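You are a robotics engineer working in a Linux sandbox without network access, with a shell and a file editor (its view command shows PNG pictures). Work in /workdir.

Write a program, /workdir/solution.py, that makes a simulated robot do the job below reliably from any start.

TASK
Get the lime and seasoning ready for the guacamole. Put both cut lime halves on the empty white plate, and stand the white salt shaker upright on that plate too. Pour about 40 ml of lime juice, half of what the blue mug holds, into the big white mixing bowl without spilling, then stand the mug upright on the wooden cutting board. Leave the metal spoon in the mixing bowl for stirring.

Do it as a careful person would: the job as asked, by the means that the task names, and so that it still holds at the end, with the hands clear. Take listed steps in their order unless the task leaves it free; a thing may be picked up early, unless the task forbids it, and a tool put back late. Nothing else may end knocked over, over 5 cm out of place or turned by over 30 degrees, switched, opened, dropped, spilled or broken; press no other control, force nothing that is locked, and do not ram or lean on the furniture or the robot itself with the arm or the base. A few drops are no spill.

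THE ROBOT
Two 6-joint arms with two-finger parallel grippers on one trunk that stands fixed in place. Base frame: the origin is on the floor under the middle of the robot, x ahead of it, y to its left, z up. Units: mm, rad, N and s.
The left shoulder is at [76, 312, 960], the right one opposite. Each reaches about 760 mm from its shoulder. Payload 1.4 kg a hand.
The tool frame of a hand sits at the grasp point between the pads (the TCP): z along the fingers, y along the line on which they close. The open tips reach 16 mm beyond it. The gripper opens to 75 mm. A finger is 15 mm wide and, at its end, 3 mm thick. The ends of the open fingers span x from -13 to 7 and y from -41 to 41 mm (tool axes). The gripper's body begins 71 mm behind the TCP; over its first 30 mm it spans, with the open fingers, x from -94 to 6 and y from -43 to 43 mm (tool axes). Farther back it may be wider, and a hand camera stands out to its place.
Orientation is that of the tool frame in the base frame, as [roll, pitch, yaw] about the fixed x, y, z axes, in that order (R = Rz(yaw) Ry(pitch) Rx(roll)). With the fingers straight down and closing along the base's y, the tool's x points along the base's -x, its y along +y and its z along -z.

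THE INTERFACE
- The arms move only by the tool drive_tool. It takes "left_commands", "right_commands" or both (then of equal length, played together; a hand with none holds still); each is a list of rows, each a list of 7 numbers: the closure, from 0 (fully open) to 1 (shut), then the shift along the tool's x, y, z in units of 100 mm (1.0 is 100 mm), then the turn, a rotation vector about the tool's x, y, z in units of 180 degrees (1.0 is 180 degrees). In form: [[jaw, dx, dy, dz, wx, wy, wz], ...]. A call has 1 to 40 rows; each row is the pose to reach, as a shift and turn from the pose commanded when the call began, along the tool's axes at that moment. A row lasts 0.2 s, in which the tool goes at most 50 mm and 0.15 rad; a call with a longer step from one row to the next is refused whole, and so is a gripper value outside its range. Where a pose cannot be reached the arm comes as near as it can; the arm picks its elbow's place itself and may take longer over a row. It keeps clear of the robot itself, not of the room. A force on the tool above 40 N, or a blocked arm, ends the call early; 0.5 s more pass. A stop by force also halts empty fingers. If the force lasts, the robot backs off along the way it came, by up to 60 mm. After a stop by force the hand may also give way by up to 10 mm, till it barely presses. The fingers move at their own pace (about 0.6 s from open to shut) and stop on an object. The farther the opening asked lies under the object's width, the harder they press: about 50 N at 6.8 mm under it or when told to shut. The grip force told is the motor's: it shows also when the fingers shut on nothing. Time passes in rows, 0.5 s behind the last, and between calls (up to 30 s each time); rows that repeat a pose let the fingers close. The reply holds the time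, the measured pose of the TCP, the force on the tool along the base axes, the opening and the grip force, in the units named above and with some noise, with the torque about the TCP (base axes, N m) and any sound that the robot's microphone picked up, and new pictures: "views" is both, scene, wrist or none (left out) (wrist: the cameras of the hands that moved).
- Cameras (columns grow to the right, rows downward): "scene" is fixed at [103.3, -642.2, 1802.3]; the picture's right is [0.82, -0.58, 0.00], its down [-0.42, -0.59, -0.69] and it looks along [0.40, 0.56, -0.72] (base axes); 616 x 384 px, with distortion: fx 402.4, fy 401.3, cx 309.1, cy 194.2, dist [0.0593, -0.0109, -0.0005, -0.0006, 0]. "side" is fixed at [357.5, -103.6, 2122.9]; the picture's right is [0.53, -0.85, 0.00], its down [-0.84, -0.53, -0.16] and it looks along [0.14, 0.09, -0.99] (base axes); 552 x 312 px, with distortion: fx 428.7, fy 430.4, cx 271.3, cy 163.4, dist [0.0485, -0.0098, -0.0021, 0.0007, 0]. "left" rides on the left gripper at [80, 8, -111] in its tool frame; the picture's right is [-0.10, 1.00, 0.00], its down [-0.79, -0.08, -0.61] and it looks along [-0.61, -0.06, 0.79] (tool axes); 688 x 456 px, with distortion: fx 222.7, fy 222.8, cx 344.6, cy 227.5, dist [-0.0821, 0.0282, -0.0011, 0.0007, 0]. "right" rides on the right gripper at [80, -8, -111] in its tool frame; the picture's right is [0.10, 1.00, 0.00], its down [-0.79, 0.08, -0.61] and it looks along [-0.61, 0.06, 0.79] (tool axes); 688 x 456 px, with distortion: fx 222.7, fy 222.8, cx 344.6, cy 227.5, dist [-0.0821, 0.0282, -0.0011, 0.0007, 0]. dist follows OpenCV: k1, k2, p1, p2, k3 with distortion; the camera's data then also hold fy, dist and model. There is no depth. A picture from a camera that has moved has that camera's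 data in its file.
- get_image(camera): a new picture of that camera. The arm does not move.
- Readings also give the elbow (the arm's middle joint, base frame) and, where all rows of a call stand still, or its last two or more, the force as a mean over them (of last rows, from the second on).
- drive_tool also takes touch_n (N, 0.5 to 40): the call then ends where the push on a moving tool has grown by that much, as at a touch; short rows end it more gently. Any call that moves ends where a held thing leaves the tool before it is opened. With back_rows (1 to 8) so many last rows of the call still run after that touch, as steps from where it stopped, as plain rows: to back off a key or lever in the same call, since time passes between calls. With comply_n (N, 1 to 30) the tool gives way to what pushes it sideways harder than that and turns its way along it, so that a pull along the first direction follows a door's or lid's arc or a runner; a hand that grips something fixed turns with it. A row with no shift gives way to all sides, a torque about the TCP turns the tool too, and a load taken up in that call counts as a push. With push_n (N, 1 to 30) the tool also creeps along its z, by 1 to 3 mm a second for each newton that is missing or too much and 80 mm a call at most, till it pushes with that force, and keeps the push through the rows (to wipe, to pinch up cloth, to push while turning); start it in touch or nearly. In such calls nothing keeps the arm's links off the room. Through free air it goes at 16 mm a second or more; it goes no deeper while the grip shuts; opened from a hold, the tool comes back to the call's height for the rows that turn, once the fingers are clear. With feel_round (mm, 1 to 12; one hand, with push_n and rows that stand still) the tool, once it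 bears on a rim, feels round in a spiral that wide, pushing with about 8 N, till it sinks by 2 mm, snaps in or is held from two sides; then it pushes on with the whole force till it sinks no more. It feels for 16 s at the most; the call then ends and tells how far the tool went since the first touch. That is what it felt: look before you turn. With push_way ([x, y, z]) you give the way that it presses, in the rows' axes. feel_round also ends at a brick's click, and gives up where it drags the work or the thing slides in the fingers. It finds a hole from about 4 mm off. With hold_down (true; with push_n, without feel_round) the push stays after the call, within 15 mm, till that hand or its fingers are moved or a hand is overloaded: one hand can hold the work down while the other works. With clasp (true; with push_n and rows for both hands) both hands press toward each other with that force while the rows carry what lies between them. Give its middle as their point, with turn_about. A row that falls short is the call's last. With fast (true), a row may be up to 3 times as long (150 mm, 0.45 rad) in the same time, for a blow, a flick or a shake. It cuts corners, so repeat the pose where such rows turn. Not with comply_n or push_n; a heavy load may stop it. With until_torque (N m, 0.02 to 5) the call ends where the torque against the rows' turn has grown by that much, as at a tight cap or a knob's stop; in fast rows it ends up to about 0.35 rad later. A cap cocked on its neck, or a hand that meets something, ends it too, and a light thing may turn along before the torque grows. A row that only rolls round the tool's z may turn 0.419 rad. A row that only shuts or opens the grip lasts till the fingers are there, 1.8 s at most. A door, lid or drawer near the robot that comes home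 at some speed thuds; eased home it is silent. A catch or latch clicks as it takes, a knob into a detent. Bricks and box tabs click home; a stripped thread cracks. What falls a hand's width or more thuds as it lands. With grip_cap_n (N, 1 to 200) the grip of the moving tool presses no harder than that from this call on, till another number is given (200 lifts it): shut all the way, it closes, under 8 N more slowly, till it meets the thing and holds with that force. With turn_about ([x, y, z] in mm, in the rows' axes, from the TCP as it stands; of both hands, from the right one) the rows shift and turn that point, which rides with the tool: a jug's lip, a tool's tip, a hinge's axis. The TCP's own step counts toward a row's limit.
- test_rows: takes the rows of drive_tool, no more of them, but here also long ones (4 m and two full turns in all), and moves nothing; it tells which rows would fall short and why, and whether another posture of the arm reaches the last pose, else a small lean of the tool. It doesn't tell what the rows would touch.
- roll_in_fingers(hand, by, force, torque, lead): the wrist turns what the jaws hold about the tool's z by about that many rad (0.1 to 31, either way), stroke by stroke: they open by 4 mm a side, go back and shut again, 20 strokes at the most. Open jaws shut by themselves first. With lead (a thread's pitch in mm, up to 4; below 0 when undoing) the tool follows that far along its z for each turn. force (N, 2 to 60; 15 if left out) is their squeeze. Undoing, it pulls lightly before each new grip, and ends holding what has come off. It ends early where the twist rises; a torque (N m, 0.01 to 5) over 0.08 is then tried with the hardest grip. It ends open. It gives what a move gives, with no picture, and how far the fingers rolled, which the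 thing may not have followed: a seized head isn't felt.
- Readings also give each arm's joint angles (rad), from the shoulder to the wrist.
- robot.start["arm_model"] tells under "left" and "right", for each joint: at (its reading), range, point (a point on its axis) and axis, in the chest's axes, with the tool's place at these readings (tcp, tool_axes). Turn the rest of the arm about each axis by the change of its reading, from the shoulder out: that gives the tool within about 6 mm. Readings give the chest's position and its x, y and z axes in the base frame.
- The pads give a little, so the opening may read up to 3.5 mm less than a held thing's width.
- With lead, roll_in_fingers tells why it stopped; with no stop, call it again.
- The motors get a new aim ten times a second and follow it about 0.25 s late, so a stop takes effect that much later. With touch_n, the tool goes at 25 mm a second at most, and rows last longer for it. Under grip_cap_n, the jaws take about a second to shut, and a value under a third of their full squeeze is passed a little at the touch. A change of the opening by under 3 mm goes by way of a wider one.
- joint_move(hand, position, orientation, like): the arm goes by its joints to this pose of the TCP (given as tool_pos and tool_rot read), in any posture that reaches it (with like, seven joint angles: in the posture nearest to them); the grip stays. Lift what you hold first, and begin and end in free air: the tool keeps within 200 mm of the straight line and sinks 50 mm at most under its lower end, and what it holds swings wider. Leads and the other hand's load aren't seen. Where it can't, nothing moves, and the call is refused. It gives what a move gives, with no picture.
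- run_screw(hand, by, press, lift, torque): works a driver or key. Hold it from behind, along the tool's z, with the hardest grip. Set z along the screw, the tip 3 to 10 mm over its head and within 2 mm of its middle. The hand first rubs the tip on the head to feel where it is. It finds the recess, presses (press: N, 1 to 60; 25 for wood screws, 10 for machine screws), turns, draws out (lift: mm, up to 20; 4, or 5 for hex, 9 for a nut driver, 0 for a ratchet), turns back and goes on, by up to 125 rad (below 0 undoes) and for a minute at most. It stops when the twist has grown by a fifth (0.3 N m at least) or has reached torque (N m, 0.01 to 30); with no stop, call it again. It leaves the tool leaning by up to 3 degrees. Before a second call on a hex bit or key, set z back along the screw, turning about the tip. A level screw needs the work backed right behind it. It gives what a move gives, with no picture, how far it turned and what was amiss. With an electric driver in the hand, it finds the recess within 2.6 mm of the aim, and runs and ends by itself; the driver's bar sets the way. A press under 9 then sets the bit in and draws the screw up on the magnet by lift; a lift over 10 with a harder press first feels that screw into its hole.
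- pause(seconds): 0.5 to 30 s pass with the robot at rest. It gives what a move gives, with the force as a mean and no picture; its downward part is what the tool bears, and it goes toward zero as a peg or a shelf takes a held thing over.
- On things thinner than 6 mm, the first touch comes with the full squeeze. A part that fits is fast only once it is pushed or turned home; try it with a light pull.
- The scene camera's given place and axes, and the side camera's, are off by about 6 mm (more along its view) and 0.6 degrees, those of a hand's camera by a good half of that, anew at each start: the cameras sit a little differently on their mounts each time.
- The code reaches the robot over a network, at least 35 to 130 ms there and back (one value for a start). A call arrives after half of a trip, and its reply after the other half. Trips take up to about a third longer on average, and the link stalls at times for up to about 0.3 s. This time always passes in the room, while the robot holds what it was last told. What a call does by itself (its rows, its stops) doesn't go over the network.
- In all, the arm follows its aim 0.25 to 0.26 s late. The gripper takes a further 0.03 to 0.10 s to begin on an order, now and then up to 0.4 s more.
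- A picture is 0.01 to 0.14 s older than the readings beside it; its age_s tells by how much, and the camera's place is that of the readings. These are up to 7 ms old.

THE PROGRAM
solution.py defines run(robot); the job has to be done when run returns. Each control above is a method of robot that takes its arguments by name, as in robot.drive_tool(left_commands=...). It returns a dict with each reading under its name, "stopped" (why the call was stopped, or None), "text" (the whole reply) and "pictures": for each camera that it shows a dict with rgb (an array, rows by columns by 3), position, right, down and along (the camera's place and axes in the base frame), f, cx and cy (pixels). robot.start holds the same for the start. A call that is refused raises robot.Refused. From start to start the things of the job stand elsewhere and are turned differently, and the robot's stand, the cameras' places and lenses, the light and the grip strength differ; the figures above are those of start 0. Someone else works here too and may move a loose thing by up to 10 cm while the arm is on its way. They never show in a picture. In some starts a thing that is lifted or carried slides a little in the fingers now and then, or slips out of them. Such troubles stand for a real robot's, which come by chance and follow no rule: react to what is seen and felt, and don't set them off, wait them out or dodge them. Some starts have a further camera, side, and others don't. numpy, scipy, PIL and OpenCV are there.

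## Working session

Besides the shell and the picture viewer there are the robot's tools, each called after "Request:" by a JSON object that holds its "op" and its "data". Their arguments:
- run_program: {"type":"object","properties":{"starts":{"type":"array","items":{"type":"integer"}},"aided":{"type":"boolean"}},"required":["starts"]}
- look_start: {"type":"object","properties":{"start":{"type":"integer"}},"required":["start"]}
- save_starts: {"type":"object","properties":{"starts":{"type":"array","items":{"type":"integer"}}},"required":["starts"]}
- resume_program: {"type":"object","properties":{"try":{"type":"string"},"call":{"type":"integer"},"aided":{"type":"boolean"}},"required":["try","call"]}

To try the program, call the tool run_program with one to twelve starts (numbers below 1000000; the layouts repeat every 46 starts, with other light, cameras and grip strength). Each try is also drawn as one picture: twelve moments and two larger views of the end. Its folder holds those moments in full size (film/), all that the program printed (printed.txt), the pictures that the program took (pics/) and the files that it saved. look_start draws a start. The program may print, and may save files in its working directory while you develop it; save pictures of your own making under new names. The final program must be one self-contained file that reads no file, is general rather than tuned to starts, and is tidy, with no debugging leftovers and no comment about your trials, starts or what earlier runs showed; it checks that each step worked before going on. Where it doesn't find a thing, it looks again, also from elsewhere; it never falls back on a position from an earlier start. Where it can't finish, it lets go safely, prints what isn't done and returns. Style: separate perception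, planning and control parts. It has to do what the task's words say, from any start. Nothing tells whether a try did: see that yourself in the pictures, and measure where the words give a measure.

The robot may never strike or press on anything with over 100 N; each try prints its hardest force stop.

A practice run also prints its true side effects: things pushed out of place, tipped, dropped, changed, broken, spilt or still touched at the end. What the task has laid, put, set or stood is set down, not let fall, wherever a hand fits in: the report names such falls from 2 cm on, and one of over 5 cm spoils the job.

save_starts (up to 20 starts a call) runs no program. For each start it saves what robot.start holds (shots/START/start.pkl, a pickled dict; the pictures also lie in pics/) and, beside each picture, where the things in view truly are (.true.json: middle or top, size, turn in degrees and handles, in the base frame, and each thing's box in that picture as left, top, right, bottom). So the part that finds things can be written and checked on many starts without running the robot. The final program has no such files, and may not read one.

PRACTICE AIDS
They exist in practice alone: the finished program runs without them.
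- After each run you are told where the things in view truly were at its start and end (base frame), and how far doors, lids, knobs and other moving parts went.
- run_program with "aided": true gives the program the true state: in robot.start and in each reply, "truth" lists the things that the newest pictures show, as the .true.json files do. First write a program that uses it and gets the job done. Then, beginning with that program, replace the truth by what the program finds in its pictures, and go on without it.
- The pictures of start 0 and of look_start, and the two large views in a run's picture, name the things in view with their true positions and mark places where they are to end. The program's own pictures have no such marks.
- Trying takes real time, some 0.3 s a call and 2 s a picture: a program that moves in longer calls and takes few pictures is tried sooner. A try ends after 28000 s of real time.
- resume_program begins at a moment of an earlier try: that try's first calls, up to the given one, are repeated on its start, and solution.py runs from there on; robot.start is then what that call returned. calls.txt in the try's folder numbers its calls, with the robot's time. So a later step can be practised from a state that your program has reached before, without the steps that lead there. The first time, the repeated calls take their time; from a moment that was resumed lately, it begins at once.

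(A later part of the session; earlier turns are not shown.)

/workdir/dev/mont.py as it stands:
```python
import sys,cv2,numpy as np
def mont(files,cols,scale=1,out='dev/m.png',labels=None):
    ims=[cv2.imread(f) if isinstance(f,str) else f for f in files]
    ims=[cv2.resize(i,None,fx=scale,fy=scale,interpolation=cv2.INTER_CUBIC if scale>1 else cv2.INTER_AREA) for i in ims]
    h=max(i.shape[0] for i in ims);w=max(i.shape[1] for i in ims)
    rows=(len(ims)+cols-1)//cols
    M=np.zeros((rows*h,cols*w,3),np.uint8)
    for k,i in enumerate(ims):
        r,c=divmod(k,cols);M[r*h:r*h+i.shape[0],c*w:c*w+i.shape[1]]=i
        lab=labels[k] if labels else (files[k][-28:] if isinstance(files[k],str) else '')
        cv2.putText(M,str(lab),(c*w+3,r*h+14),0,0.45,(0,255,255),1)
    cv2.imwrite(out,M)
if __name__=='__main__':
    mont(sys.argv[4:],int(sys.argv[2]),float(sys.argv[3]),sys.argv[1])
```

Request:
{"op": "run_program", "data": {"starts": [377,355,356,357,358,359,360,361,362,363,364,365]}}

```text
start 377: the program ran to its end; ended at 375 s after 229 calls; force stops 0; side effects: none; picture: runs/053_start377/film.png
truly, at the start (base frame, mm): lime half middle [618.0, -134.0, 948.0], turned -180.0 degrees; side plate top [611.0, -427.0, 921.0], turned 91.0 degrees; lime half middle [554.0, -128.0, 948.0], turned -140.0 degrees; salt shaker middle [710.0, -225.0, 980.0], turned -12.0 degrees; mug middle [479.0, 39.0, 982.0], turned -7.0 degrees; mixing bowl middle [710.0, 40.0, 983.0], turned 180.0 degrees; cutting board top [624.0, 10.0, 935.0], turned 180.0 degrees; spoon middle [633.0, 237.0, 944.0], turned 10.0 degrees; red onion middle [430.0, 650.0, 948.0], turned 180.0 degrees; side plate middle [611.0, -427.0, 925.0], turned 91.0 degrees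; dishwasher start button middle [412.0, 60.0, 825.0], slid to -0.0 (shut 0.0, open 2.0); cilantro bunch middle [429.0, 797.0, 953.0], turned 180.0 degrees; dishwasher door middle [443.0, -128.0, 524.0], turned to -0.0 degrees (shut 0.0, open 88.0); cutlery drawer middle [517.0, 615.0, 752.0], slid to 0.0 (shut 0.0, open 360.0); dishwasher power button middle [412.0, 120.0, 825.0], slid to -0.0 (shut 0.0, open 2.0); cutting board middle [624.0, 10.0, 925.0], turned -179.0 degrees
truly, at the end (base frame, mm): lime half middle [635.0, -395.0, 935.0], turned 180.0 degrees; side plate top [611.0, -427.0, 921.0], turned 91.0 degrees; lime half middle [578.0, -413.0, 935.0], turned 176.0 degrees; salt shaker middle [621.0, -454.0, 967.0], turned -34.0 degrees; mug middle [510.0, -191.0, 982.0], turned -164.0 degrees; mixing bowl middle [710.0, 40.0, 983.0], turned 180.0 degrees; cutting board top [624.0, 10.0, 935.0], turned -180.0 degrees; spoon middle [653.0, 92.0, 1008.0], turned -46.0 degrees; red onion middle [430.0, 650.0, 948.0], turned 180.0 degrees; side plate middle [611.0, -427.0, 925.0], turned 91.0 degrees; dishwasher power button middle [412.0, 120.0, 825.0], slid to -0.0 (shut 0.0, open 2.0)
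truly, parts that move: dishwasher start button slides from 0 (shut) to 2 (open) mm: -0 at the start, -0 to -0 on the way, -0 at the end; dishwasher door turns from 0 (shut) to 88 (open) degrees: -0 at the start, -0 to -0 on the way, -0 at the end; cutlery drawer slides from 0 (shut) to 360 (open) mm: 0 at the start, 0 to 0 on the way, 0 at the end; dishwasher power button slides from 0 (shut) to 2 (open) mm: -0 at the start, -0 to -0 on the way, -0 at the end; kettle switch turns from 0 (shut) to 14 (open) degrees: 0 at the start, 0 to 0 on the way, 0 at the end; kettle lid turns from 0 (shut) to 82 (open) degrees: -0 at the start, -0 to -0 on the way, -0 at the end; tea box lid turns from 0 (shut) to 100 (open) degrees: -0 at the start, -0 to -0 on the way, -0 at the end
Trouble: the right arm was stopped: stopped in row 8 (right hand): the held thing left the tool; the commanded pose is now the measured one
All is done.

start 355: the program ran to its end; ended at 394 s after 249 calls; force stops 0; side effects: none; picture: runs/053_start355/film.png
truly, at the start (base frame, mm): lime half middle [618.0, -184.0, 948.0], turned -180.0 degrees; side plate top [621.0, -448.0, 921.0], turned -16.0 degrees; lime half middle [554.0, -178.0, 948.0], turned -140.0 degrees; salt shaker middle [798.0, -174.0, 980.0], turned -179.0 degrees; mug middle [507.0, -32.0, 982.0], turned -83.0 degrees; mixing bowl middle [710.0, -10.0, 983.0], turned 180.0 degrees; cutting board top [624.0, -40.0, 935.0], turned 180.0 degrees; spoon middle [547.0, 158.0, 944.0], turned -165.0 degrees; red onion middle [430.0, 600.0, 948.0], turned 180.0 degrees; dishwasher start button middle [412.0, 10.0, 825.0], slid to -0.0 (shut 0.0, open 2.0); side plate middle [621.0, -448.0, 925.0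], turned -16.0 degrees; cilantro bunch middle [429.0, 747.0, 953.0], turned 180.0 degrees; dishwasher power button middle [412.0, 70.0, 825.0], slid to -0.0 (shut 0.0, open 2.0); dishwasher door middle [443.0, -178.0, 524.0], turned to -0.0 degrees (shut 0.0, open 88.0); cutlery drawer middle [517.0, 565.0, 752.0], slid to 0.0 (shut 0.0, open 360.0); cutting board middle [624.0, -40.0, 925.0], turned -179.0 degrees
truly, at the end (base frame, mm): lime half middle [651.0, -437.0, 935.0], turned 180.0 degrees; side plate top [621.0, -448.0, 921.0], turned -16.0 degrees; lime half middle [589.0, -435.0, 935.0], turned -178.0 degrees; salt shaker middle [621.0, -475.0, 967.0], turned 160.0 degrees; mug middle [511.0, -238.0, 982.0], turned -175.0 degrees; mixing bowl middle [710.0, -10.0, 983.0], turned 180.0 degrees; cutting board top [624.0, -40.0, 935.0], turned 180.0 degrees; spoon middle [632.0, -42.0, 1011.0], turned 38.0 degrees; red onion middle [430.0, 600.0, 948.0], turned 180.0 degrees; side plate middle [621.0, -448.0, 925.0], turned -16.0 degrees
truly, parts that move: dishwasher start button slides from 0 (shut) to 2 (open) mm: -0 at the start, -0 to -0 on the way, -0 at the end; dishwasher power button slides from 0 (shut) to 2 (open) mm: -0 at the start, -0 to -0 on the way, -0 at the end; dishwasher door turns from 0 (shut) to 88 (open) degrees: -0 at the start, -0 to -0 on the way, -0 at the end; cutlery drawer slides from 0 (shut) to 360 (open) mm: 0 at the start, 0 to 0 on the way, 0 at the end; kettle switch turns from 0 (shut) to 14 (open) degrees: 0 at the start, 0 to 0 on the way, 0 at the end; kettle lid turns from 0 (shut) to 82 (open) degrees: -0 at the start, -0 to -0 on the way, -0 at the end
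All is done.

start 356: the program ran to its end; ended at 309 s after 194 calls; force stops 0; side effects: none; picture: runs/053_start356/film.png
truly, at the start (base frame, mm): lime half middle [618.0, -84.0, 948.0], turned -180.0 degrees; side plate top [670.0, -315.0, 921.0], turned -180.0 degrees; lime half middle [554.0, -78.0, 948.0], turned -140.0 degrees; salt shaker middle [712.0, -119.0, 980.0], turned -102.0 degrees; mug middle [506.0, 158.0, 982.0], turned 125.0 degrees; mixing bowl middle [710.0, 90.0, 983.0], turned 180.0 degrees; cutting board top [624.0, 60.0, 935.0], turned 180.0 degrees; spoon middle [630.0, 260.0, 944.0], turned 0.0 degrees; red onion middle [430.0, 700.0, 948.0], turned 180.0 degrees; side plate middle [670.0, -315.0, 925.0], turned -180.0 degrees; dishwasher power button middle [412.0, 170.0, 825.0], slid to -0.0 (shut 0.0, open 2.0); dishwasher start button middle [412.0, 110.0, 825.0], slid to -0.0 (shut 0.0, open 2.0); dishwasher door middle [443.0, -78.0, 524.0], turned to -0.0 degrees (shut 0.0, open 88.0); cutlery drawer middle [517.0, 665.0, 752.0], slid to 0.0 (shut 0.0, open 360.0); cilantro bunch middle [429.0, 847.0, 953.0], turned 180.0 degrees
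truly, at the end (base frame, mm): lime half middle [688.0, -338.0, 935.0], turned 142.0 degrees; side plate top [670.0, -315.0, 921.0], turned -180.0 degrees; lime half middle [637.0, -316.0, 935.0], turned -162.0 degrees; salt shaker middle [677.0, -289.0, 967.0], turned -124.0 degrees; mug middle [514.0, -99.0, 982.0], turned 142.0 degrees; mixing bowl middle [710.0, 90.0, 983.0], turned 180.0 degrees; cutting board top [624.0, 60.0, 935.0], turned -180.0 degrees; spoon middle [631.0, 99.0, 1010.0], turned -5.0 degrees; red onion middle [430.0, 700.0, 948.0], turned 180.0 degrees; dishwasher power button middle [412.0, 170.0, 825.0], slid to -0.0 (shut 0.0, open 2.0); dishwasher start button middle [412.0, 110.0, 825.0], slid to -0.0 (shut 0.0, open 2.0)
truly, parts that move: dishwasher power button slides from 0 (shut) to 2 (open) mm: -0 at the start, -0 to -0 on the way, -0 at the end; dishwasher start button slides from 0 (shut) to 2 (open) mm: -0 at the start, -0 to -0 on the way, -0 at the end; dishwasher door turns from 0 (shut) to 88 (open) degrees: -0 at the start, -0 to -0 on the way, -0 at the end; cutlery drawer slides from 0 (shut) to 360 (open) mm: 0 at the start, 0 to 0 on the way, 0 at the end; kettle switch turns from 0 (shut) to 14 (open) degrees: 0 at the start, 0 to 0 on the way, 0 at the end; kettle lid turns from 0 (shut) to 82 (open) degrees: -0 at the start, -0 to -0 on the way, -0 at the end; tea box lid turns from 0 (shut) to 100 (open) degrees: -0 at the start, -0 to -0 on the way, -0 at the end
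All is done.

start 357: the program ran to its end; ended at 307 s after 193 calls; force stops 0; side effects: none; picture: runs/053_start357/film.png
truly, at the start (base frame, mm): lime half middle [618.0, 116.0, 948.0], turned -180.0 degrees; side plate top [607.0, -152.0, 921.0], turned 68.0 degrees; lime half middle [554.0, 122.0, 948.0], turned -140.0 degrees; salt shaker middle [724.0, 115.0, 980.0], turned 168.0 degrees; mug middle [515.0, 220.0, 982.0], turned 177.0 degrees; mixing bowl middle [710.0, 290.0, 983.0], turned 180.0 degrees; cutting board top [624.0, 260.0, 935.0], turned 180.0 degrees; spoon middle [489.0, 419.0, 944.0], turned -51.0 degrees; dishwasher start button middle [412.0, 310.0, 825.0], slid to -0.0 (shut 0.0, open 2.0); dishwasher power button middle [412.0, 370.0, 825.0], slid to -0.0 (shut 0.0, open 2.0); cutting board middle [624.0, 260.0, 925.0], turned -179.0 degrees; side plate middle [607.0, -152.0, 925.0], turned 68.0 degrees; dishwasher door middle [443.0, 122.0, 524.0], turned to -0.0 degrees (shut 0.0, open 88.0)
truly, at the end (base frame, mm): lime half middle [635.0, -164.0, 935.0], turned 98.0 degrees; side plate top [607.0, -152.0, 921.0], turned 68.0 degrees; lime half middle [573.0, -167.0, 935.0], turned -148.0 degrees; salt shaker middle [608.0, -124.0, 967.0], turned 140.0 degrees; mug middle [512.0, 67.0, 982.0], turned 157.0 degrees; mixing bowl middle [710.0, 290.0, 983.0], turned 180.0 degrees; cutting board top [624.0, 260.0, 935.0], turned 180.0 degrees; spoon middle [641.0, 252.0, 1009.0], turned 36.0 degrees; dishwasher power button middle [412.0, 370.0, 825.0], slid to -0.0 (shut 0.0, open 2.0); dishwasher start button middle [412.0, 310.0, 825.0], slid to -0.0 (shut 0.0, open 2.0); cutting board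 middle [624.0, 261.0, 925.0], turned -179.0 degrees
truly, parts that move: dishwasher start button slides from 0 (shut) to 2 (open) mm: -0 at the start, -0 to -0 on the way, -0 at the end; dishwasher power button slides from 0 (shut) to 2 (open) mm: -0 at the start, -0 to -0 on the way, -0 at the end; dishwasher door turns from 0 (shut) to 88 (open) degrees: -0 at the start, -0 to -0 on the way, -0 at the end; kettle switch turns from 0 (shut) to 14 (open) degrees: 0 at the start, 0 to 0 on the way, 0 at the end; tea box lid turns from 0 (shut) to 100 (open) degrees: -0 at the start, -0 to -0 on the way, -0 at the end; kettle lid turns from 0 (shut) to 82 (open) degrees: -0 at the start, -0 to -0 on the way, -0 at the end
All is done.

start 358: the program ran to its end; ended at 301 s after 194 calls; force stops 0; side effects: none; picture: runs/053_start358/film.png
truly, at the start (base frame, mm): lime half middle [568.0, 166.0, 948.0], turned -180.0 degrees; side plate top [514.0, -100.0, 921.0], turned 90.0 degrees; lime half middle [504.0, 172.0, 948.0], turned -140.0 degrees; salt shaker middle [741.0, 163.0, 980.0], turned -99.0 degrees; mug middle [437.0, 405.0, 982.0], turned -161.0 degrees; mixing bowl middle [660.0, 340.0, 983.0], turned 180.0 degrees; cutting board top [574.0, 310.0, 935.0], turned 180.0 degrees; spoon middle [611.0, 520.0, 944.0], turned -4.0 degrees; dishwasher power button middle [362.0, 420.0, 825.0], slid to -0.0 (shut 0.0, open 2.0); dishwasher start button middle [362.0, 360.0, 825.0], slid to -0.0 (shut 0.0, open 2.0); side plate middle [514.0, -100.0, 925.0], turned 90.0 degrees; cutting board middle [574.0, 310.0, 925.0], turned -179.0 degrees; food tub middle [672.0, -455.0, 835.0], turned -170.0 degrees; red plate middle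 [670.0, -455.0, 771.0], turned -180.0 degrees; dish towel middle [352.0, -551.0, 555.0]
truly, at the end (base frame, mm): lime half middle [513.0, -128.0, 935.0], turned 127.0 degrees; side plate top [514.0, -100.0, 921.0], turned 91.0 degrees; lime half middle [489.0, -78.0, 935.0], turned -170.0 degrees; salt shaker middle [538.0, -90.0, 967.0], turned -137.0 degrees; mug middle [459.0, 109.0, 982.0], turned -161.0 degrees; mixing bowl middle [660.0, 340.0, 983.0], turned -180.0 degrees; cutting board top [574.0, 310.0, 935.0], turned 180.0 degrees; spoon middle [628.0, 372.0, 998.0], turned -50.0 degrees; dishwasher start button middle [362.0, 360.0, 825.0], slid to -0.0 (shut 0.0, open 2.0); dishwasher power button middle [362.0, 420.0, 825.0], slid to -0.0 (shut 0.0, open 2.0); cutting board middle [574.0, 311.0, 925.0], turned -179.0 degrees; side plate middle [514.0, -100.0, 925.0], turned 91.0 degrees
truly, parts that move: dishwasher power button slides from 0 (shut) to 2 (open) mm: -0 at the start, -0 to -0 on the way, -0 at the end; dishwasher start button slides from 0 (shut) to 2 (open) mm: -0 at the start, -0 to -0 on the way, -0 at the end; kettle switch turns from 0 (shut) to 14 (open) degrees: 0 at the start, 0 to 0 on the way, 0 at the end; kettle lid turns from 0 (shut) to 82 (open) degrees: -0 at the start, -0 to -0 on the way, -0 at the end; tea box lid turns from 0 (shut) to 100 (open) degrees: -0 at the start, -0 to -0 on the way, -0 at the end
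Trouble: the mug has swung in the fingers
All is done.

start 359: the program ran to its end; ended at 305 s after 201 calls; force stops 0; side effects: none; picture: runs/053_start359/film.png
truly, at the start (base frame, mm): lime half middle [618.0, 16.0, 948.0], turned -180.0 degrees; side plate top [670.0, -215.0, 921.0], turned -180.0 degrees; lime half middle [554.0, 22.0, 948.0], turned -140.0 degrees; salt shaker middle [697.0, 32.0, 980.0], turned -85.0 degrees; mug middle [509.0, 228.0, 982.0], turned 165.0 degrees; mixing bowl middle [710.0, 190.0, 983.0], turned 180.0 degrees; cutting board top [624.0, 160.0, 935.0], turned 180.0 degrees; spoon middle [633.0, 378.0, 944.0], turned 16.0 degrees; dishwasher power button middle [412.0, 270.0, 825.0], slid to -0.0 (shut 0.0, open 2.0); cutting board middle [624.0, 160.0, 925.0], turned -179.0 degrees; side plate middle [670.0, -215.0, 925.0], turned -180.0 degrees
truly, at the end (base frame, mm): lime half middle [690.0, -236.0, 935.0], turned 143.0 degrees; side plate top [670.0, -215.0, 921.0], turned -180.0 degrees; lime half middle [635.0, -217.0, 935.0], turned -163.0 degrees; salt shaker middle [680.0, -187.0, 967.0], turned -108.0 degrees; mug middle [512.0, 1.0, 982.0], turned 147.0 degrees; mixing bowl middle [710.0, 190.0, 983.0], turned 180.0 degrees; cutting board top [624.0, 160.0, 935.0], turned 180.0 degrees; spoon middle [636.0, 217.0, 1009.0], turned -24.0 degrees; dishwasher power button middle [412.0, 270.0, 825.0], slid to -0.0 (shut 0.0, open 2.0); dishwasher start button middle [412.0, 210.0, 825.0], slid to -0.0 (shut 0.0, open 2.0)
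truly, parts that move: dishwasher power button slides from 0 (shut) to 2 (open) mm: -0 at the start, -0 to -0 on the way, -0 at the end; dishwasher start button slides from 0 (shut) to 2 (open) mm: -0 at the start, -0 to -0 on the way, -0 at the end; kettle switch turns from 0 (shut) to 14 (open) degrees: 0 at the start, 0 to 0 on the way, 0 at the end; kettle lid turns from 0 (shut) to 82 (open) degrees: -0 at the start, -0 to -0 on the way, -0 at the end; tea box lid turns from 0 (shut) to 100 (open) degrees: -0 at the start, -0 to -0 on the way, -0 at the end
Trouble: the mug has swung in the fingers
All is done.

start 360: the program ran to its end; ended at 336 s after 205 calls; force stops 0; side effects: none; picture: runs/053_start360/film.png
truly, at the start (base frame, mm): lime half middle [618.0, -184.0, 948.0], turned -180.0 degrees; side plate top [670.0, -415.0, 921.0], turned -180.0 degrees; lime half middle [554.0, -178.0, 948.0], turned -140.0 degrees; salt shaker middle [782.0, -159.0, 980.0], turned 82.0 degrees; mug middle [512.0, 48.0, 982.0], turned -159.0 degrees; mixing bowl middle [710.0, -10.0, 983.0], turned 180.0 degrees; cutting board top [624.0, -40.0, 935.0], turned 180.0 degrees; spoon middle [583.0, 161.0, 944.0], turned 179.0 degrees; red onion middle [430.0, 600.0, 948.0], turned 180.0 degrees; dishwasher start button middle [412.0, 10.0, 825.0], slid to -0.0 (shut 0.0, open 2.0); cilantro bunch middle [429.0, 747.0, 953.0], turned 180.0 degrees; side plate middle [670.0, -415.0, 925.0], turned -180.0 degrees; dishwasher power button middle [412.0, 70.0, 825.0], slid to -0.0 (shut 0.0, open 2.0); dishwasher door middle [443.0, -178.0, 524.0], turned to -0.0 degrees (shut 0.0, open 88.0); cutlery drawer middle [517.0, 565.0,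 752.0], slid to 0.0 (shut 0.0, open 360.0); cutting board middle [624.0, -40.0, 925.0], turned -179.0 degrees
truly, at the end (base frame, mm): lime half middle [693.0, -382.0, 935.0], turned 180.0 degrees; side plate top [670.0, -415.0, 921.0], turned -180.0 degrees; lime half middle [637.0, -400.0, 935.0], turned -178.0 degrees; salt shaker middle [681.0, -443.0, 967.0], turned 53.0 degrees; mug middle [509.0, -237.0, 982.0], turned -178.0 degrees; mixing bowl middle [710.0, -10.0, 983.0], turned -180.0 degrees; cutting board top [624.0, -40.0, 935.0], turned -180.0 degrees; spoon middle [639.0, -15.0, 1006.0], turned -3.0 degrees; red onion middle [430.0, 600.0, 948.0], turned 180.0 degrees
truly, parts that move: dishwasher start button slides from 0 (shut) to 2 (open) mm: -0 at the start, -0 to -0 on the way, -0 at the end; dishwasher power button slides from 0 (shut) to 2 (open) mm: -0 at the start, -0 to -0 on the way, -0 at the end; dishwasher door turns from 0 (shut) to 88 (open) degrees: -0 at the start, -0 to -0 on the way, -0 at the end; cutlery drawer slides from 0 (shut) to 360 (open) mm: 0 at the start, 0 to 0 on the way, 0 at the end; kettle switch turns from 0 (shut) to 14 (open) degrees: 0 at the start, 0 to 0 on the way, 0 at the end; kettle lid turns from 0 (shut) to 82 (open) degrees: -0 at the start, -0 to -0 on the way, -0 at the end; tea box lid turns from 0 (shut) to 100 (open) degrees: -0 at the start, -0 to -0 on the way, -0 at the end
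All is done.

start 361: the program ran to its end; ended at 328 s after 212 calls; force stops 0; side effects: none; picture: runs/053_start361/film.png
truly, at the start (base frame, mm): lime half middle [618.0, -84.0, 948.0], turned -180.0 degrees; side plate top [593.0, -326.0, 921.0], turned -176.0 degrees; lime half middle [554.0, -78.0, 948.0], turned -140.0 degrees; salt shaker middle [606.0, -156.0, 980.0], turned 77.0 degrees; mug middle [509.0, 122.0, 982.0], turned -135.0 degrees; mixing bowl middle [710.0, 90.0, 983.0], turned 180.0 degrees; cutting board top [624.0, 60.0, 935.0], turned 180.0 degrees; spoon middle [609.0, 293.0, 944.0], turned -1.0 degrees; side plate middle [593.0, -326.0, 925.0], turned -176.0 degrees; red onion middle [430.0, 700.0, 948.0], turned 180.0 degrees; dishwasher power button middle [412.0, 170.0, 825.0], slid to -0.0 (shut 0.0, open 2.0); dishwasher start button middle [412.0, 110.0, 825.0], slid to -0.0 (shut 0.0, open 2.0); dishwasher door middle [443.0, -78.0, 524.0], turned to -0.0 degrees (shut 0.0, open 88.0); cutlery drawer middle [517.0, 665.0, 752.0], slid to 0.0 (shut 0.0, open 360.0)
truly, at the end (base frame, mm): lime half middle [611.0, -301.0, 935.0], turned -166.0 degrees; side plate top [593.0, -326.0, 921.0], turned -176.0 degrees; lime half middle [559.0, -326.0, 935.0], turned -163.0 degrees; salt shaker middle [603.0, -354.0, 967.0], turned 70.0 degrees; mug middle [518.0, -91.0, 982.0], turned 118.0 degrees; mixing bowl middle [710.0, 90.0, 983.0], turned 180.0 degrees; cutting board top [624.0, 60.0, 935.0], turned -180.0 degrees; spoon middle [640.0, 121.0, 1008.0], turned -27.0 degrees; dishwasher power button middle [412.0, 170.0, 825.0], slid to -0.0 (shut 0.0, open 2.0); side plate middle [593.0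, -326.0, 925.0], turned -176.0 degrees; red onion middle [430.0, 700.0, 948.0], turned 180.0 degrees; dishwasher start button middle [412.0, 110.0, 825.0], slid to -0.0 (shut 0.0, open 2.0)
truly, parts that move: dishwasher power button slides from 0 (shut) to 2 (open) mm: -0 at the start, -0 to -0 on the way, -0 at the end; dishwasher start button slides from 0 (shut) to 2 (open) mm: -0 at the start, -0 to -0 on the way, -0 at the end; dishwasher door turns from 0 (shut) to 88 (open) degrees: -0 at the start, -0 to -0 on the way, -0 at the end; cutlery drawer slides from 0 (shut) to 360 (open) mm: 0 at the start, 0 to 0 on the way, 0 at the end; kettle switch turns from 0 (shut) to 14 (open) degrees: 0 at the start, 0 to 0 on the way, 0 at the end; kettle lid turns from 0 (shut) to 82 (open) degrees: -0 at the start, -0 to -0 on the way, -0 at the end; tea box lid turns from 0 (shut) to 100 (open) degrees: -0 at the start, -0 to -0 on the way, -0 at the end
All is done.

start 362: the program ran to its end; ended at 289 s after 198 calls; force stops 0; side effects: none; picture: runs/053_start362/film.png
truly, at the start (base frame, mm): lime half middle [518.0, 16.0, 948.0], turned -180.0 degrees; side plate top [570.0, -215.0, 921.0], turned -180.0 degrees; lime half middle [454.0, 22.0, 948.0], turned -140.0 degrees; salt shaker middle [595.0, 42.0, 980.0], turned 3.0 degrees; mug middle [374.0, 161.0, 982.0], turned 93.0 degrees; mixing bowl middle [610.0, 190.0, 983.0], turned 180.0 degrees; cutting board top [524.0, 160.0, 935.0], turned 180.0 degrees; spoon middle [544.0, 365.0, 944.0], turned -18.0 degrees; dishwasher power button middle [312.0, 270.0, 825.0], slid to -0.0 (shut 0.0, open 2.0); dishwasher start button middle [312.0, 210.0, 825.0], slid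 to -0.0 (shut 0.0, open 2.0); cutting board middle [524.0, 160.0, 925.0], turned -179.0 degrees; fork middle [565.0, 555.0, 926.0], turned -3.0 degrees; kettle switch middle [707.0, 388.0, 953.0], turned to 0.0 degrees (shut 0.0, open 14.0); side plate middle [570.0, -215.0, 925.0], turned -180.0 degrees; food tub middle [622.0, -605.0, 835.0], turned -170.0 degrees
truly, at the end (base frame, mm): lime half middle [545.0, -253.0, 935.0], turned -165.0 degrees; side plate top [570.0, -215.0, 921.0], turned 180.0 degrees; lime half middle [600.0, -217.0, 935.0], turned -171.0 degrees; salt shaker middle [548.0, -196.0, 967.0], turned -35.0 degrees; mug middle [410.0, 5.0, 982.0], turned 142.0 degrees; mixing bowl middle [610.0, 190.0, 983.0], turned 180.0 degrees; cutting board top [524.0, 160.0, 935.0], turned 180.0 degrees; spoon middle [587.0, 229.0, 997.0], turned -65.0 degrees; dishwasher power button middle [312.0, 270.0, 825.0], slid to -0.0 (shut 0.0, open 2.0); dishwasher start button middle [312.0, 210.0, 825.0], slid to -0.0 (shut 0.0, open 2.0); cutting board middle [524.0, 161.0, 925.0], turned -179.0 degrees; side plate middle [570.0, -215.0, 925.0], turned 180.0 degrees; fork middle [565.0, 555.0, 926.0], turned -3.0 degrees
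truly, parts that move: dishwasher power button slides from 0 (shut) to 2 (open) mm: -0 at the start, -0 to -0 on the way, -0 at the end; dishwasher start button slides from 0 (shut) to 2 (open) mm: -0 at the start, -0 to -0 on the way, -0 at the end; kettle switch turns from 0 (shut) to 14 (open) degrees: 0 at the start, 0 to 0 on the way, 0 at the end; kettle lid turns from 0 (shut) to 82 (open) degrees: -0 at the start, -0 to -0 on the way, -0 at the end; tea box lid turns from 0 (shut) to 100 (open) degrees: -0 at the start, -0 to -0 on the way, -0 at the end
All is done.

start 363: the program ran to its end; ended at 352 s after 214 calls; force stops 0; side effects: none; picture: runs/053_start363/film.png
truly, at the start (base frame, mm): lime half middle [618.0, -84.0, 948.0], turned -180.0 degrees; side plate top [611.0, -350.0, 921.0], turned -11.0 degrees; lime half middle [554.0, -78.0, 948.0], turned -140.0 degrees; salt shaker middle [711.0, -128.0, 980.0], turned -98.0 degrees; mug middle [516.0, 119.0, 982.0], turned -79.0 degrees; mixing bowl middle [710.0, 90.0, 983.0], turned 180.0 degrees; cutting board top [624.0, 60.0, 935.0], turned 180.0 degrees; spoon middle [562.0, 295.0, 944.0], turned -4.0 degrees; side plate middle [611.0, -350.0, 925.0], turned -11.0 degrees; red onion middle [430.0, 700.0, 948.0], turned 180.0 degrees; dishwasher power button middle [412.0, 170.0, 825.0], slid to -0.0 (shut 0.0, open 2.0); dishwasher start button middle [412.0, 110.0, 825.0], slid to -0.0 (shut 0.0, open 2.0); dishwasher door middle [443.0, -78.0, 524.0], turned to -0.0 degrees (shut 0.0, open 88.0); cutlery drawer middle [517.0, 665.0, 752.0], slid to 0.0 (shut 0.0, open 360.0); cilantro bunch middle [429.0, 847.0, 953.0], turned 180.0 degrees
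truly, at the end (base frame, mm): lime half middle [631.0, -374.0, 935.0], turned 142.0 degrees; side plate top [611.0, -350.0, 921.0], turned -11.0 degrees; lime half middle [578.0, -352.0, 935.0], turned -163.0 degrees; salt shaker middle [622.0, -324.0, 967.0], turned -121.0 degrees; mug middle [514.0, -97.0, 982.0], turned 140.0 degrees; mixing bowl middle [710.0, 90.0, 983.0], turned 180.0 degrees; cutting board top [624.0, 60.0, 935.0], turned -180.0 degrees; spoon middle [630.0, 83.0, 1010.0], turned 9.0 degrees; dishwasher power button middle [412.0, 170.0, 825.0], slid to -0.0 (shut 0.0, open 2.0); red onion middle [430.0, 700.0, 948.0], turned 180.0 degrees; side plate middle [611.0, -350.0, 925.0], turned -11.0 degrees; dishwasher start button middle [412.0, 110.0, 825.0], slid to -0.0 (shut 0.0, open 2.0)
truly, parts that move: dishwasher power button slides from 0 (shut) to 2 (open) mm: -0 at the start, -0 to -0 on the way, -0 at the end; dishwasher start button slides from 0 (shut) to 2 (open) mm: -0 at the start, -0 to -0 on the way, -0 at the end; dishwasher door turns from 0 (shut) to 88 (open) degrees: -0 at the start, -0 to -0 on the way, -0 at the end; cutlery drawer slides from 0 (shut) to 360 (open) mm: 0 at the start, 0 to 0 on the way, 0 at the end; kettle switch turns from 0 (shut) to 14 (open) degrees: 0 at the start, 0 to 0 on the way, 0 at the end; kettle lid turns from 0 (shut) to 82 (open) degrees: -0 at the start, -0 to -0 on the way, -0 at the end; tea box lid turns from 0 (shut) to 100 (open) degrees: -0 at the start, -0 to -0 on the way, -0 at the end
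All is done.

start 364: the program ran to its end; ended at 311 s after 202 calls; force stops 0; side effects: none; picture: runs/053_start364/film.png
truly, at the start (base frame, mm): lime half middle [618.0, -184.0, 948.0], turned -180.0 degrees; side plate top [656.0, -456.0, 921.0], turned 177.0 degrees; lime half middle [554.0, -178.0, 948.0], turned -140.0 degrees; salt shaker middle [717.0, -162.0, 980.0], turned 94.0 degrees; mug middle [490.0, 34.0, 982.0], turned 45.0 degrees; mixing bowl middle [710.0, -10.0, 983.0], turned 180.0 degrees; cutting board top [624.0, -40.0, 935.0], turned 180.0 degrees; spoon middle [585.0, 191.0, 944.0], turned -6.0 degrees; red onion middle [430.0, 600.0, 948.0], turned 180.0 degrees; dishwasher start button middle [412.0, 10.0, 825.0], slid to -0.0 (shut 0.0, open 2.0); cilantro bunch middle [429.0, 747.0, 953.0], turned 180.0 degrees; side plate middle [656.0, -456.0, 925.0], turned 177.0 degrees; dishwasher power button middle [412.0, 70.0, 825.0], slid to -0.0 (shut 0.0, open 2.0); dishwasher door middle [443.0, -178.0, 524.0], turned to -0.0 degrees (shut 0.0, open 88.0); cutting board middle [624.0, -40.0, 925.0], turned -179.0 degrees; cutlery drawer middle [517.0, 565.0, 752.0], slid to 0.0 (shut 0.0, open 360.0)
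truly, at the end (base frame, mm): lime half middle [680.0, -444.0, 935.0], turned 158.0 degrees; side plate top [656.0, -456.0, 921.0], turned 177.0 degrees; lime half middle [625.0, -443.0, 935.0], turned -178.0 degrees; salt shaker middle [653.0, -485.0, 967.0], turned 34.0 degrees; mug middle [519.0, -163.0, 982.0], turned 120.0 degrees; mixing bowl middle [710.0, -10.0, 983.0], turned 180.0 degrees; cutting board top [624.0, -40.0, 935.0], turned 180.0 degrees; spoon middle [654.0, 44.0, 1009.0], turned -48.0 degrees; red onion middle [430.0, 600.0, 948.0], turned 180.0 degrees
truly, parts that move: dishwasher start button slides from 0 (shut) to 2 (open) mm: -0 at the start, -0 to -0 on the way, -0 at the end; dishwasher power button slides from 0 (shut) to 2 (open) mm: -0 at the start, -0 to -0 on the way, -0 at the end; dishwasher door turns from 0 (shut) to 88 (open) degrees: -0 at the start, -0 to -0 on the way, -0 at the end; cutlery drawer slides from 0 (shut) to 360 (open) mm: 0 at the start, 0 to 0 on the way, 0 at the end; kettle switch turns from 0 (shut) to 14 (open) degrees: 0 at the start, 0 to 0 on the way, 0 at the end; kettle lid turns from 0 (shut) to 82 (open) degrees: -0 at the start, -0 to -0 on the way, -0 at the end; tea box lid turns from 0 (shut) to 100 (open) degrees: -0 at the start, -0 to -0 on the way, -0 at the end
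All is done.

start 365: the program ran to its end; ended at 523 s after 327 calls; force stops 0; side effects: none; picture: runs/053_start365/film.png
truly, at the start (base frame, mm): lime half middle [568.0, 66.0, 948.0], turned -180.0 degrees; side plate top [592.0, -189.0, 921.0], turned -100.0 degrees; lime half middle [504.0, 72.0, 948.0], turned -140.0 degrees; salt shaker middle [715.0, 66.0, 980.0], turned -96.0 degrees; mug middle [445.0, 302.0, 982.0], turned -94.0 degrees; mixing bowl middle [660.0, 240.0, 983.0], turned 180.0 degrees; cutting board top [574.0, 210.0, 935.0], turned 180.0 degrees; spoon middle [579.0, 426.0, 944.0], turned -167.0 degrees; side plate middle [592.0, -189.0, 925.0], turned -100.0 degrees; dishwasher start button middle [362.0, 260.0, 825.0], slid to -0.0 (shut 0.0, open 2.0); cutting board middle [574.0, 210.0, 925.0], turned -179.0 degrees; red onion middle [380.0, 850.0, 948.0], turned 180.0 degrees; fork middle [615.0, 605.0, 926.0], turned -3.0 degrees; food tub middle [672.0, -555.0, 835.0], turned -170.0 degrees
truly, at the end (base frame, mm): lime half middle [610.0, -168.0, 935.0], turned -180.0 degrees; side plate top [592.0, -189.0, 921.0], turned -100.0 degrees; lime half middle [559.0, -190.0, 935.0], turned -162.0 degrees; salt shaker middle [604.0, -216.0, 967.0], turned -163.0 degrees; mug middle [463.0, 22.0, 982.0], turned 135.0 degrees; mixing bowl middle [660.0, 240.0, 983.0], turned -180.0 degrees; cutting board top [574.0, 210.0, 935.0], turned 180.0 degrees; spoon middle [723.0, 198.0, 1008.0], turned 148.0 degrees; dishwasher power button middle [362.0, 320.0, 825.0], slid to -0.0 (shut 0.0, open 2.0); dishwasher start button middle [362.0, 260.0, 825.0], slid to -0.0 (shut 0.0, open 2.0); cutting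 board middle [574.0, 211.0, 925.0], turned -179.0 degrees; side plate middle [592.0, -189.0, 925.0], turned -100.0 degrees
truly, parts that move: dishwasher start button slides from 0 (shut) to 2 (open) mm: -0 at the start, -0 to -0 on the way, -0 at the end; dishwasher power button slides from 0 (shut) to 2 (open) mm: -0 at the start, -0 to -0 on the way, -0 at the end; kettle switch turns from 0 (shut) to 14 (open) degrees: 0 at the start, 0 to 0 on the way, 0 at the end; kettle lid turns from 0 (shut) to 82 (open) degrees: -0 at the start, -0 to -0 on the way, -0 at the end; tea box lid turns from 0 (shut) to 100 (open) degrees: -0 at the start, -0 to -0 on the way, -0 at the end
Trouble: the mug doesn't come to rest over the bowl
Trouble: the left arm was stopped: stopped in row 10 (left hand): the held thing left the tool; the commanded pose is now the measured one
All is done.
```

```bash
cd /workdir; cmp solution.py runs/053_start365/solution.py && echo same; export OMP_NUM_THREADS=1 OPENBLAS_NUM_THREADS=1; timeout 500 python dev/jm.py runs/053_start*; grep -c pause runs/053_start*/calls.txt
```

```text
same
355 tilt 60.7 sure 0.38 82 ml (fit 0.85) | tilt 74.4 sure 0.44 49 ml (fit 0.73) | tilt 60.4 sure 0.40 54 ml (fit 0.79)
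356 tilt 60.9 sure 0.45 74 ml (fit 0.78) | tilt 73.9 sure 0.46 40 ml (fit 0.72) | tilt 60.5 sure 0.53 40 ml (fit 0.80)
357 tilt 60.6 sure 0.43 76 ml (fit 0.81) | tilt 74.3 sure 0.45 42 ml (fit 0.85) | tilt 60.7 sure 0.49 25 ml (fit 0.76)
358 tilt 62.3 sure 0.60 50 ml (fit 0.00) | tilt 74.2 sure 0.63 40 ml (fit 0.00) | tilt 60.9 sure 0.57 125 ml (fit 0.10)
359 tilt 60.6 sure 0.39 66 ml (fit 0.79) | tilt 73.6 sure 0.37 37 ml (fit 0.71) | tilt 60.6 sure 0.53 38 ml (fit 0.81)
360 tilt 59.1 sure 0.43 88 ml (fit 0.72) | tilt 72.8 sure 0.64 54 ml (fit 0.81) | tilt 61.2 sure 0.56 46 ml (fit 0.72)
361 tilt 61.0 sure 0.55 80 ml (fit 0.89) | tilt 73.2 sure 0.57 46 ml (fit 0.88) | tilt 60.6 sure 0.58 42 ml (fit 0.85)
362 tilt 61.0 sure 0.40 74 ml (fit 0.75) | tilt 74.5 sure 0.46 50 ml (fit 0.77) | tilt 61.1 sure 0.40 42 ml (fit 0.86)
363 tilt 60.1 sure 0.35 60 ml (fit 0.72) | tilt 73.8 sure 0.45 44 ml (fit 0.69) | tilt 60.9 sure 0.55 32 ml (fit 0.69)
364 tilt 60.9 sure 0.56 111 ml (fit 0.44) | tilt 74.3 sure 0.58 63 ml (fit 0.62) | tilt 60.9 sure 0.62 123 ml (fit 0.40)
365 tilt 60.8 sure 0.36 89 ml (fit 0.52) | tilt 72.8 sure 0.38 58 ml (fit 0.50) | tilt 59.9 sure 0.35 58 ml (fit 0.68)
377 tilt 60.6 sure 0.47 79 ml (fit 0.42) | tilt 72.7 sure 0.56 60 ml (fit 0.79) | tilt 60.3 sure 0.57 42 ml (fit 0.43)
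runs/053_start355/calls.txt:1
runs/053_start356/calls.txt:1
runs/053_start357/calls.txt:1
runs/053_start358/calls.txt:1
runs/053_start359/calls.txt:1
runs/053_start360/calls.txt:1
runs/053_start361/calls.txt:1
runs/053_start362/calls.txt:1
runs/053_start363/calls.txt:1
runs/053_start364/calls.txt:1
runs/053_start365/calls.txt:1
runs/053_start377/calls.txt:1
```

```bash
cd /workdir; for s in 377 365 358 359; do echo "== $s"; cat runs/053_start$s/printed.txt; done; wc -l solution.py; ls runs/053_start365
```

```text
== 377
Trouble: the right arm was stopped: stopped in row 8 (right hand): the held thing left the tool; the commanded pose is now the measured one
All is done.
== 365
Trouble: the mug doesn't come to rest over the bowl
Trouble: the left arm was stopped: stopped in row 10 (left hand): the held thing left the tool; the commanded pose is now the measured one
All is done.
== 358
Trouble: the mug has swung in the fingers
All is done.
== 359
Trouble: the mug has swung in the fingers
All is done.
2185 solution.py
calls.txt
film
film.png
pics
printed.txt
solution.py
```

View /workdir/dev/m.png

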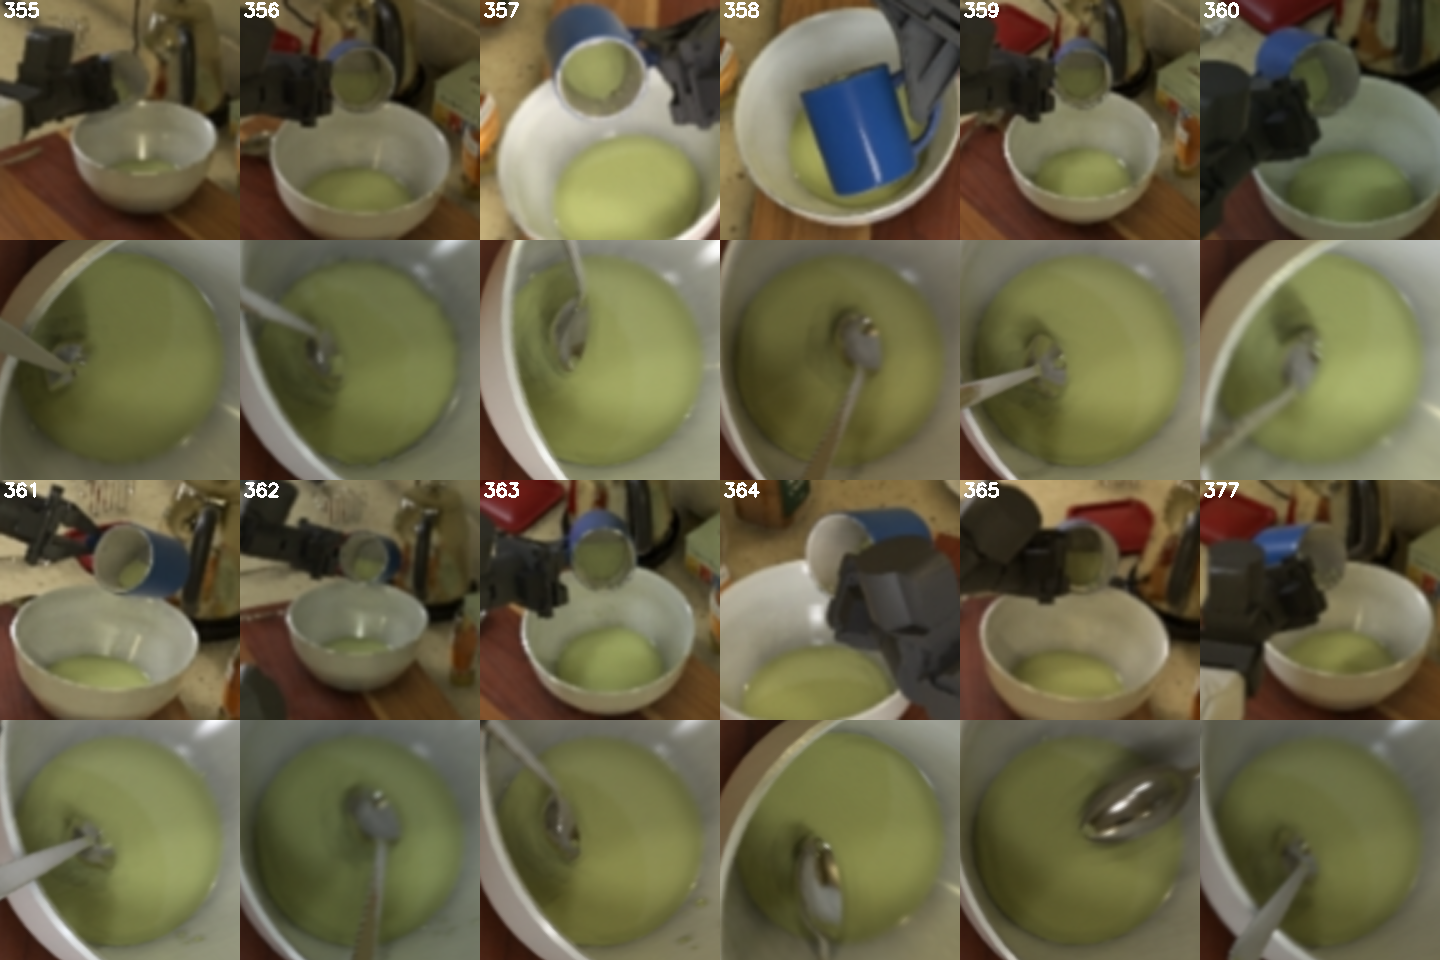

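```bash
cd /workdir; ls runs/053_start365/pics | wc -l; ls runs/053_start377/pics | wc -l; python dev/mont.py dev/m3.png 7 0.3 runs/053_start365/pics/*left.png; python dev/mont.py dev/m4.png 7 0.3 runs/053_start377/pics/*right.png; grep -n "left the tool" runs/053_start365/calls.txt runs/053_start377/calls.txt | cut -c1-300; wc -l runs/053_start365/calls.txt runs/053_start377/calls.txt
```

```text
266
178
  327 runs/053_start365/calls.txt
  229 runs/053_start377/calls.txt
  556 total
```

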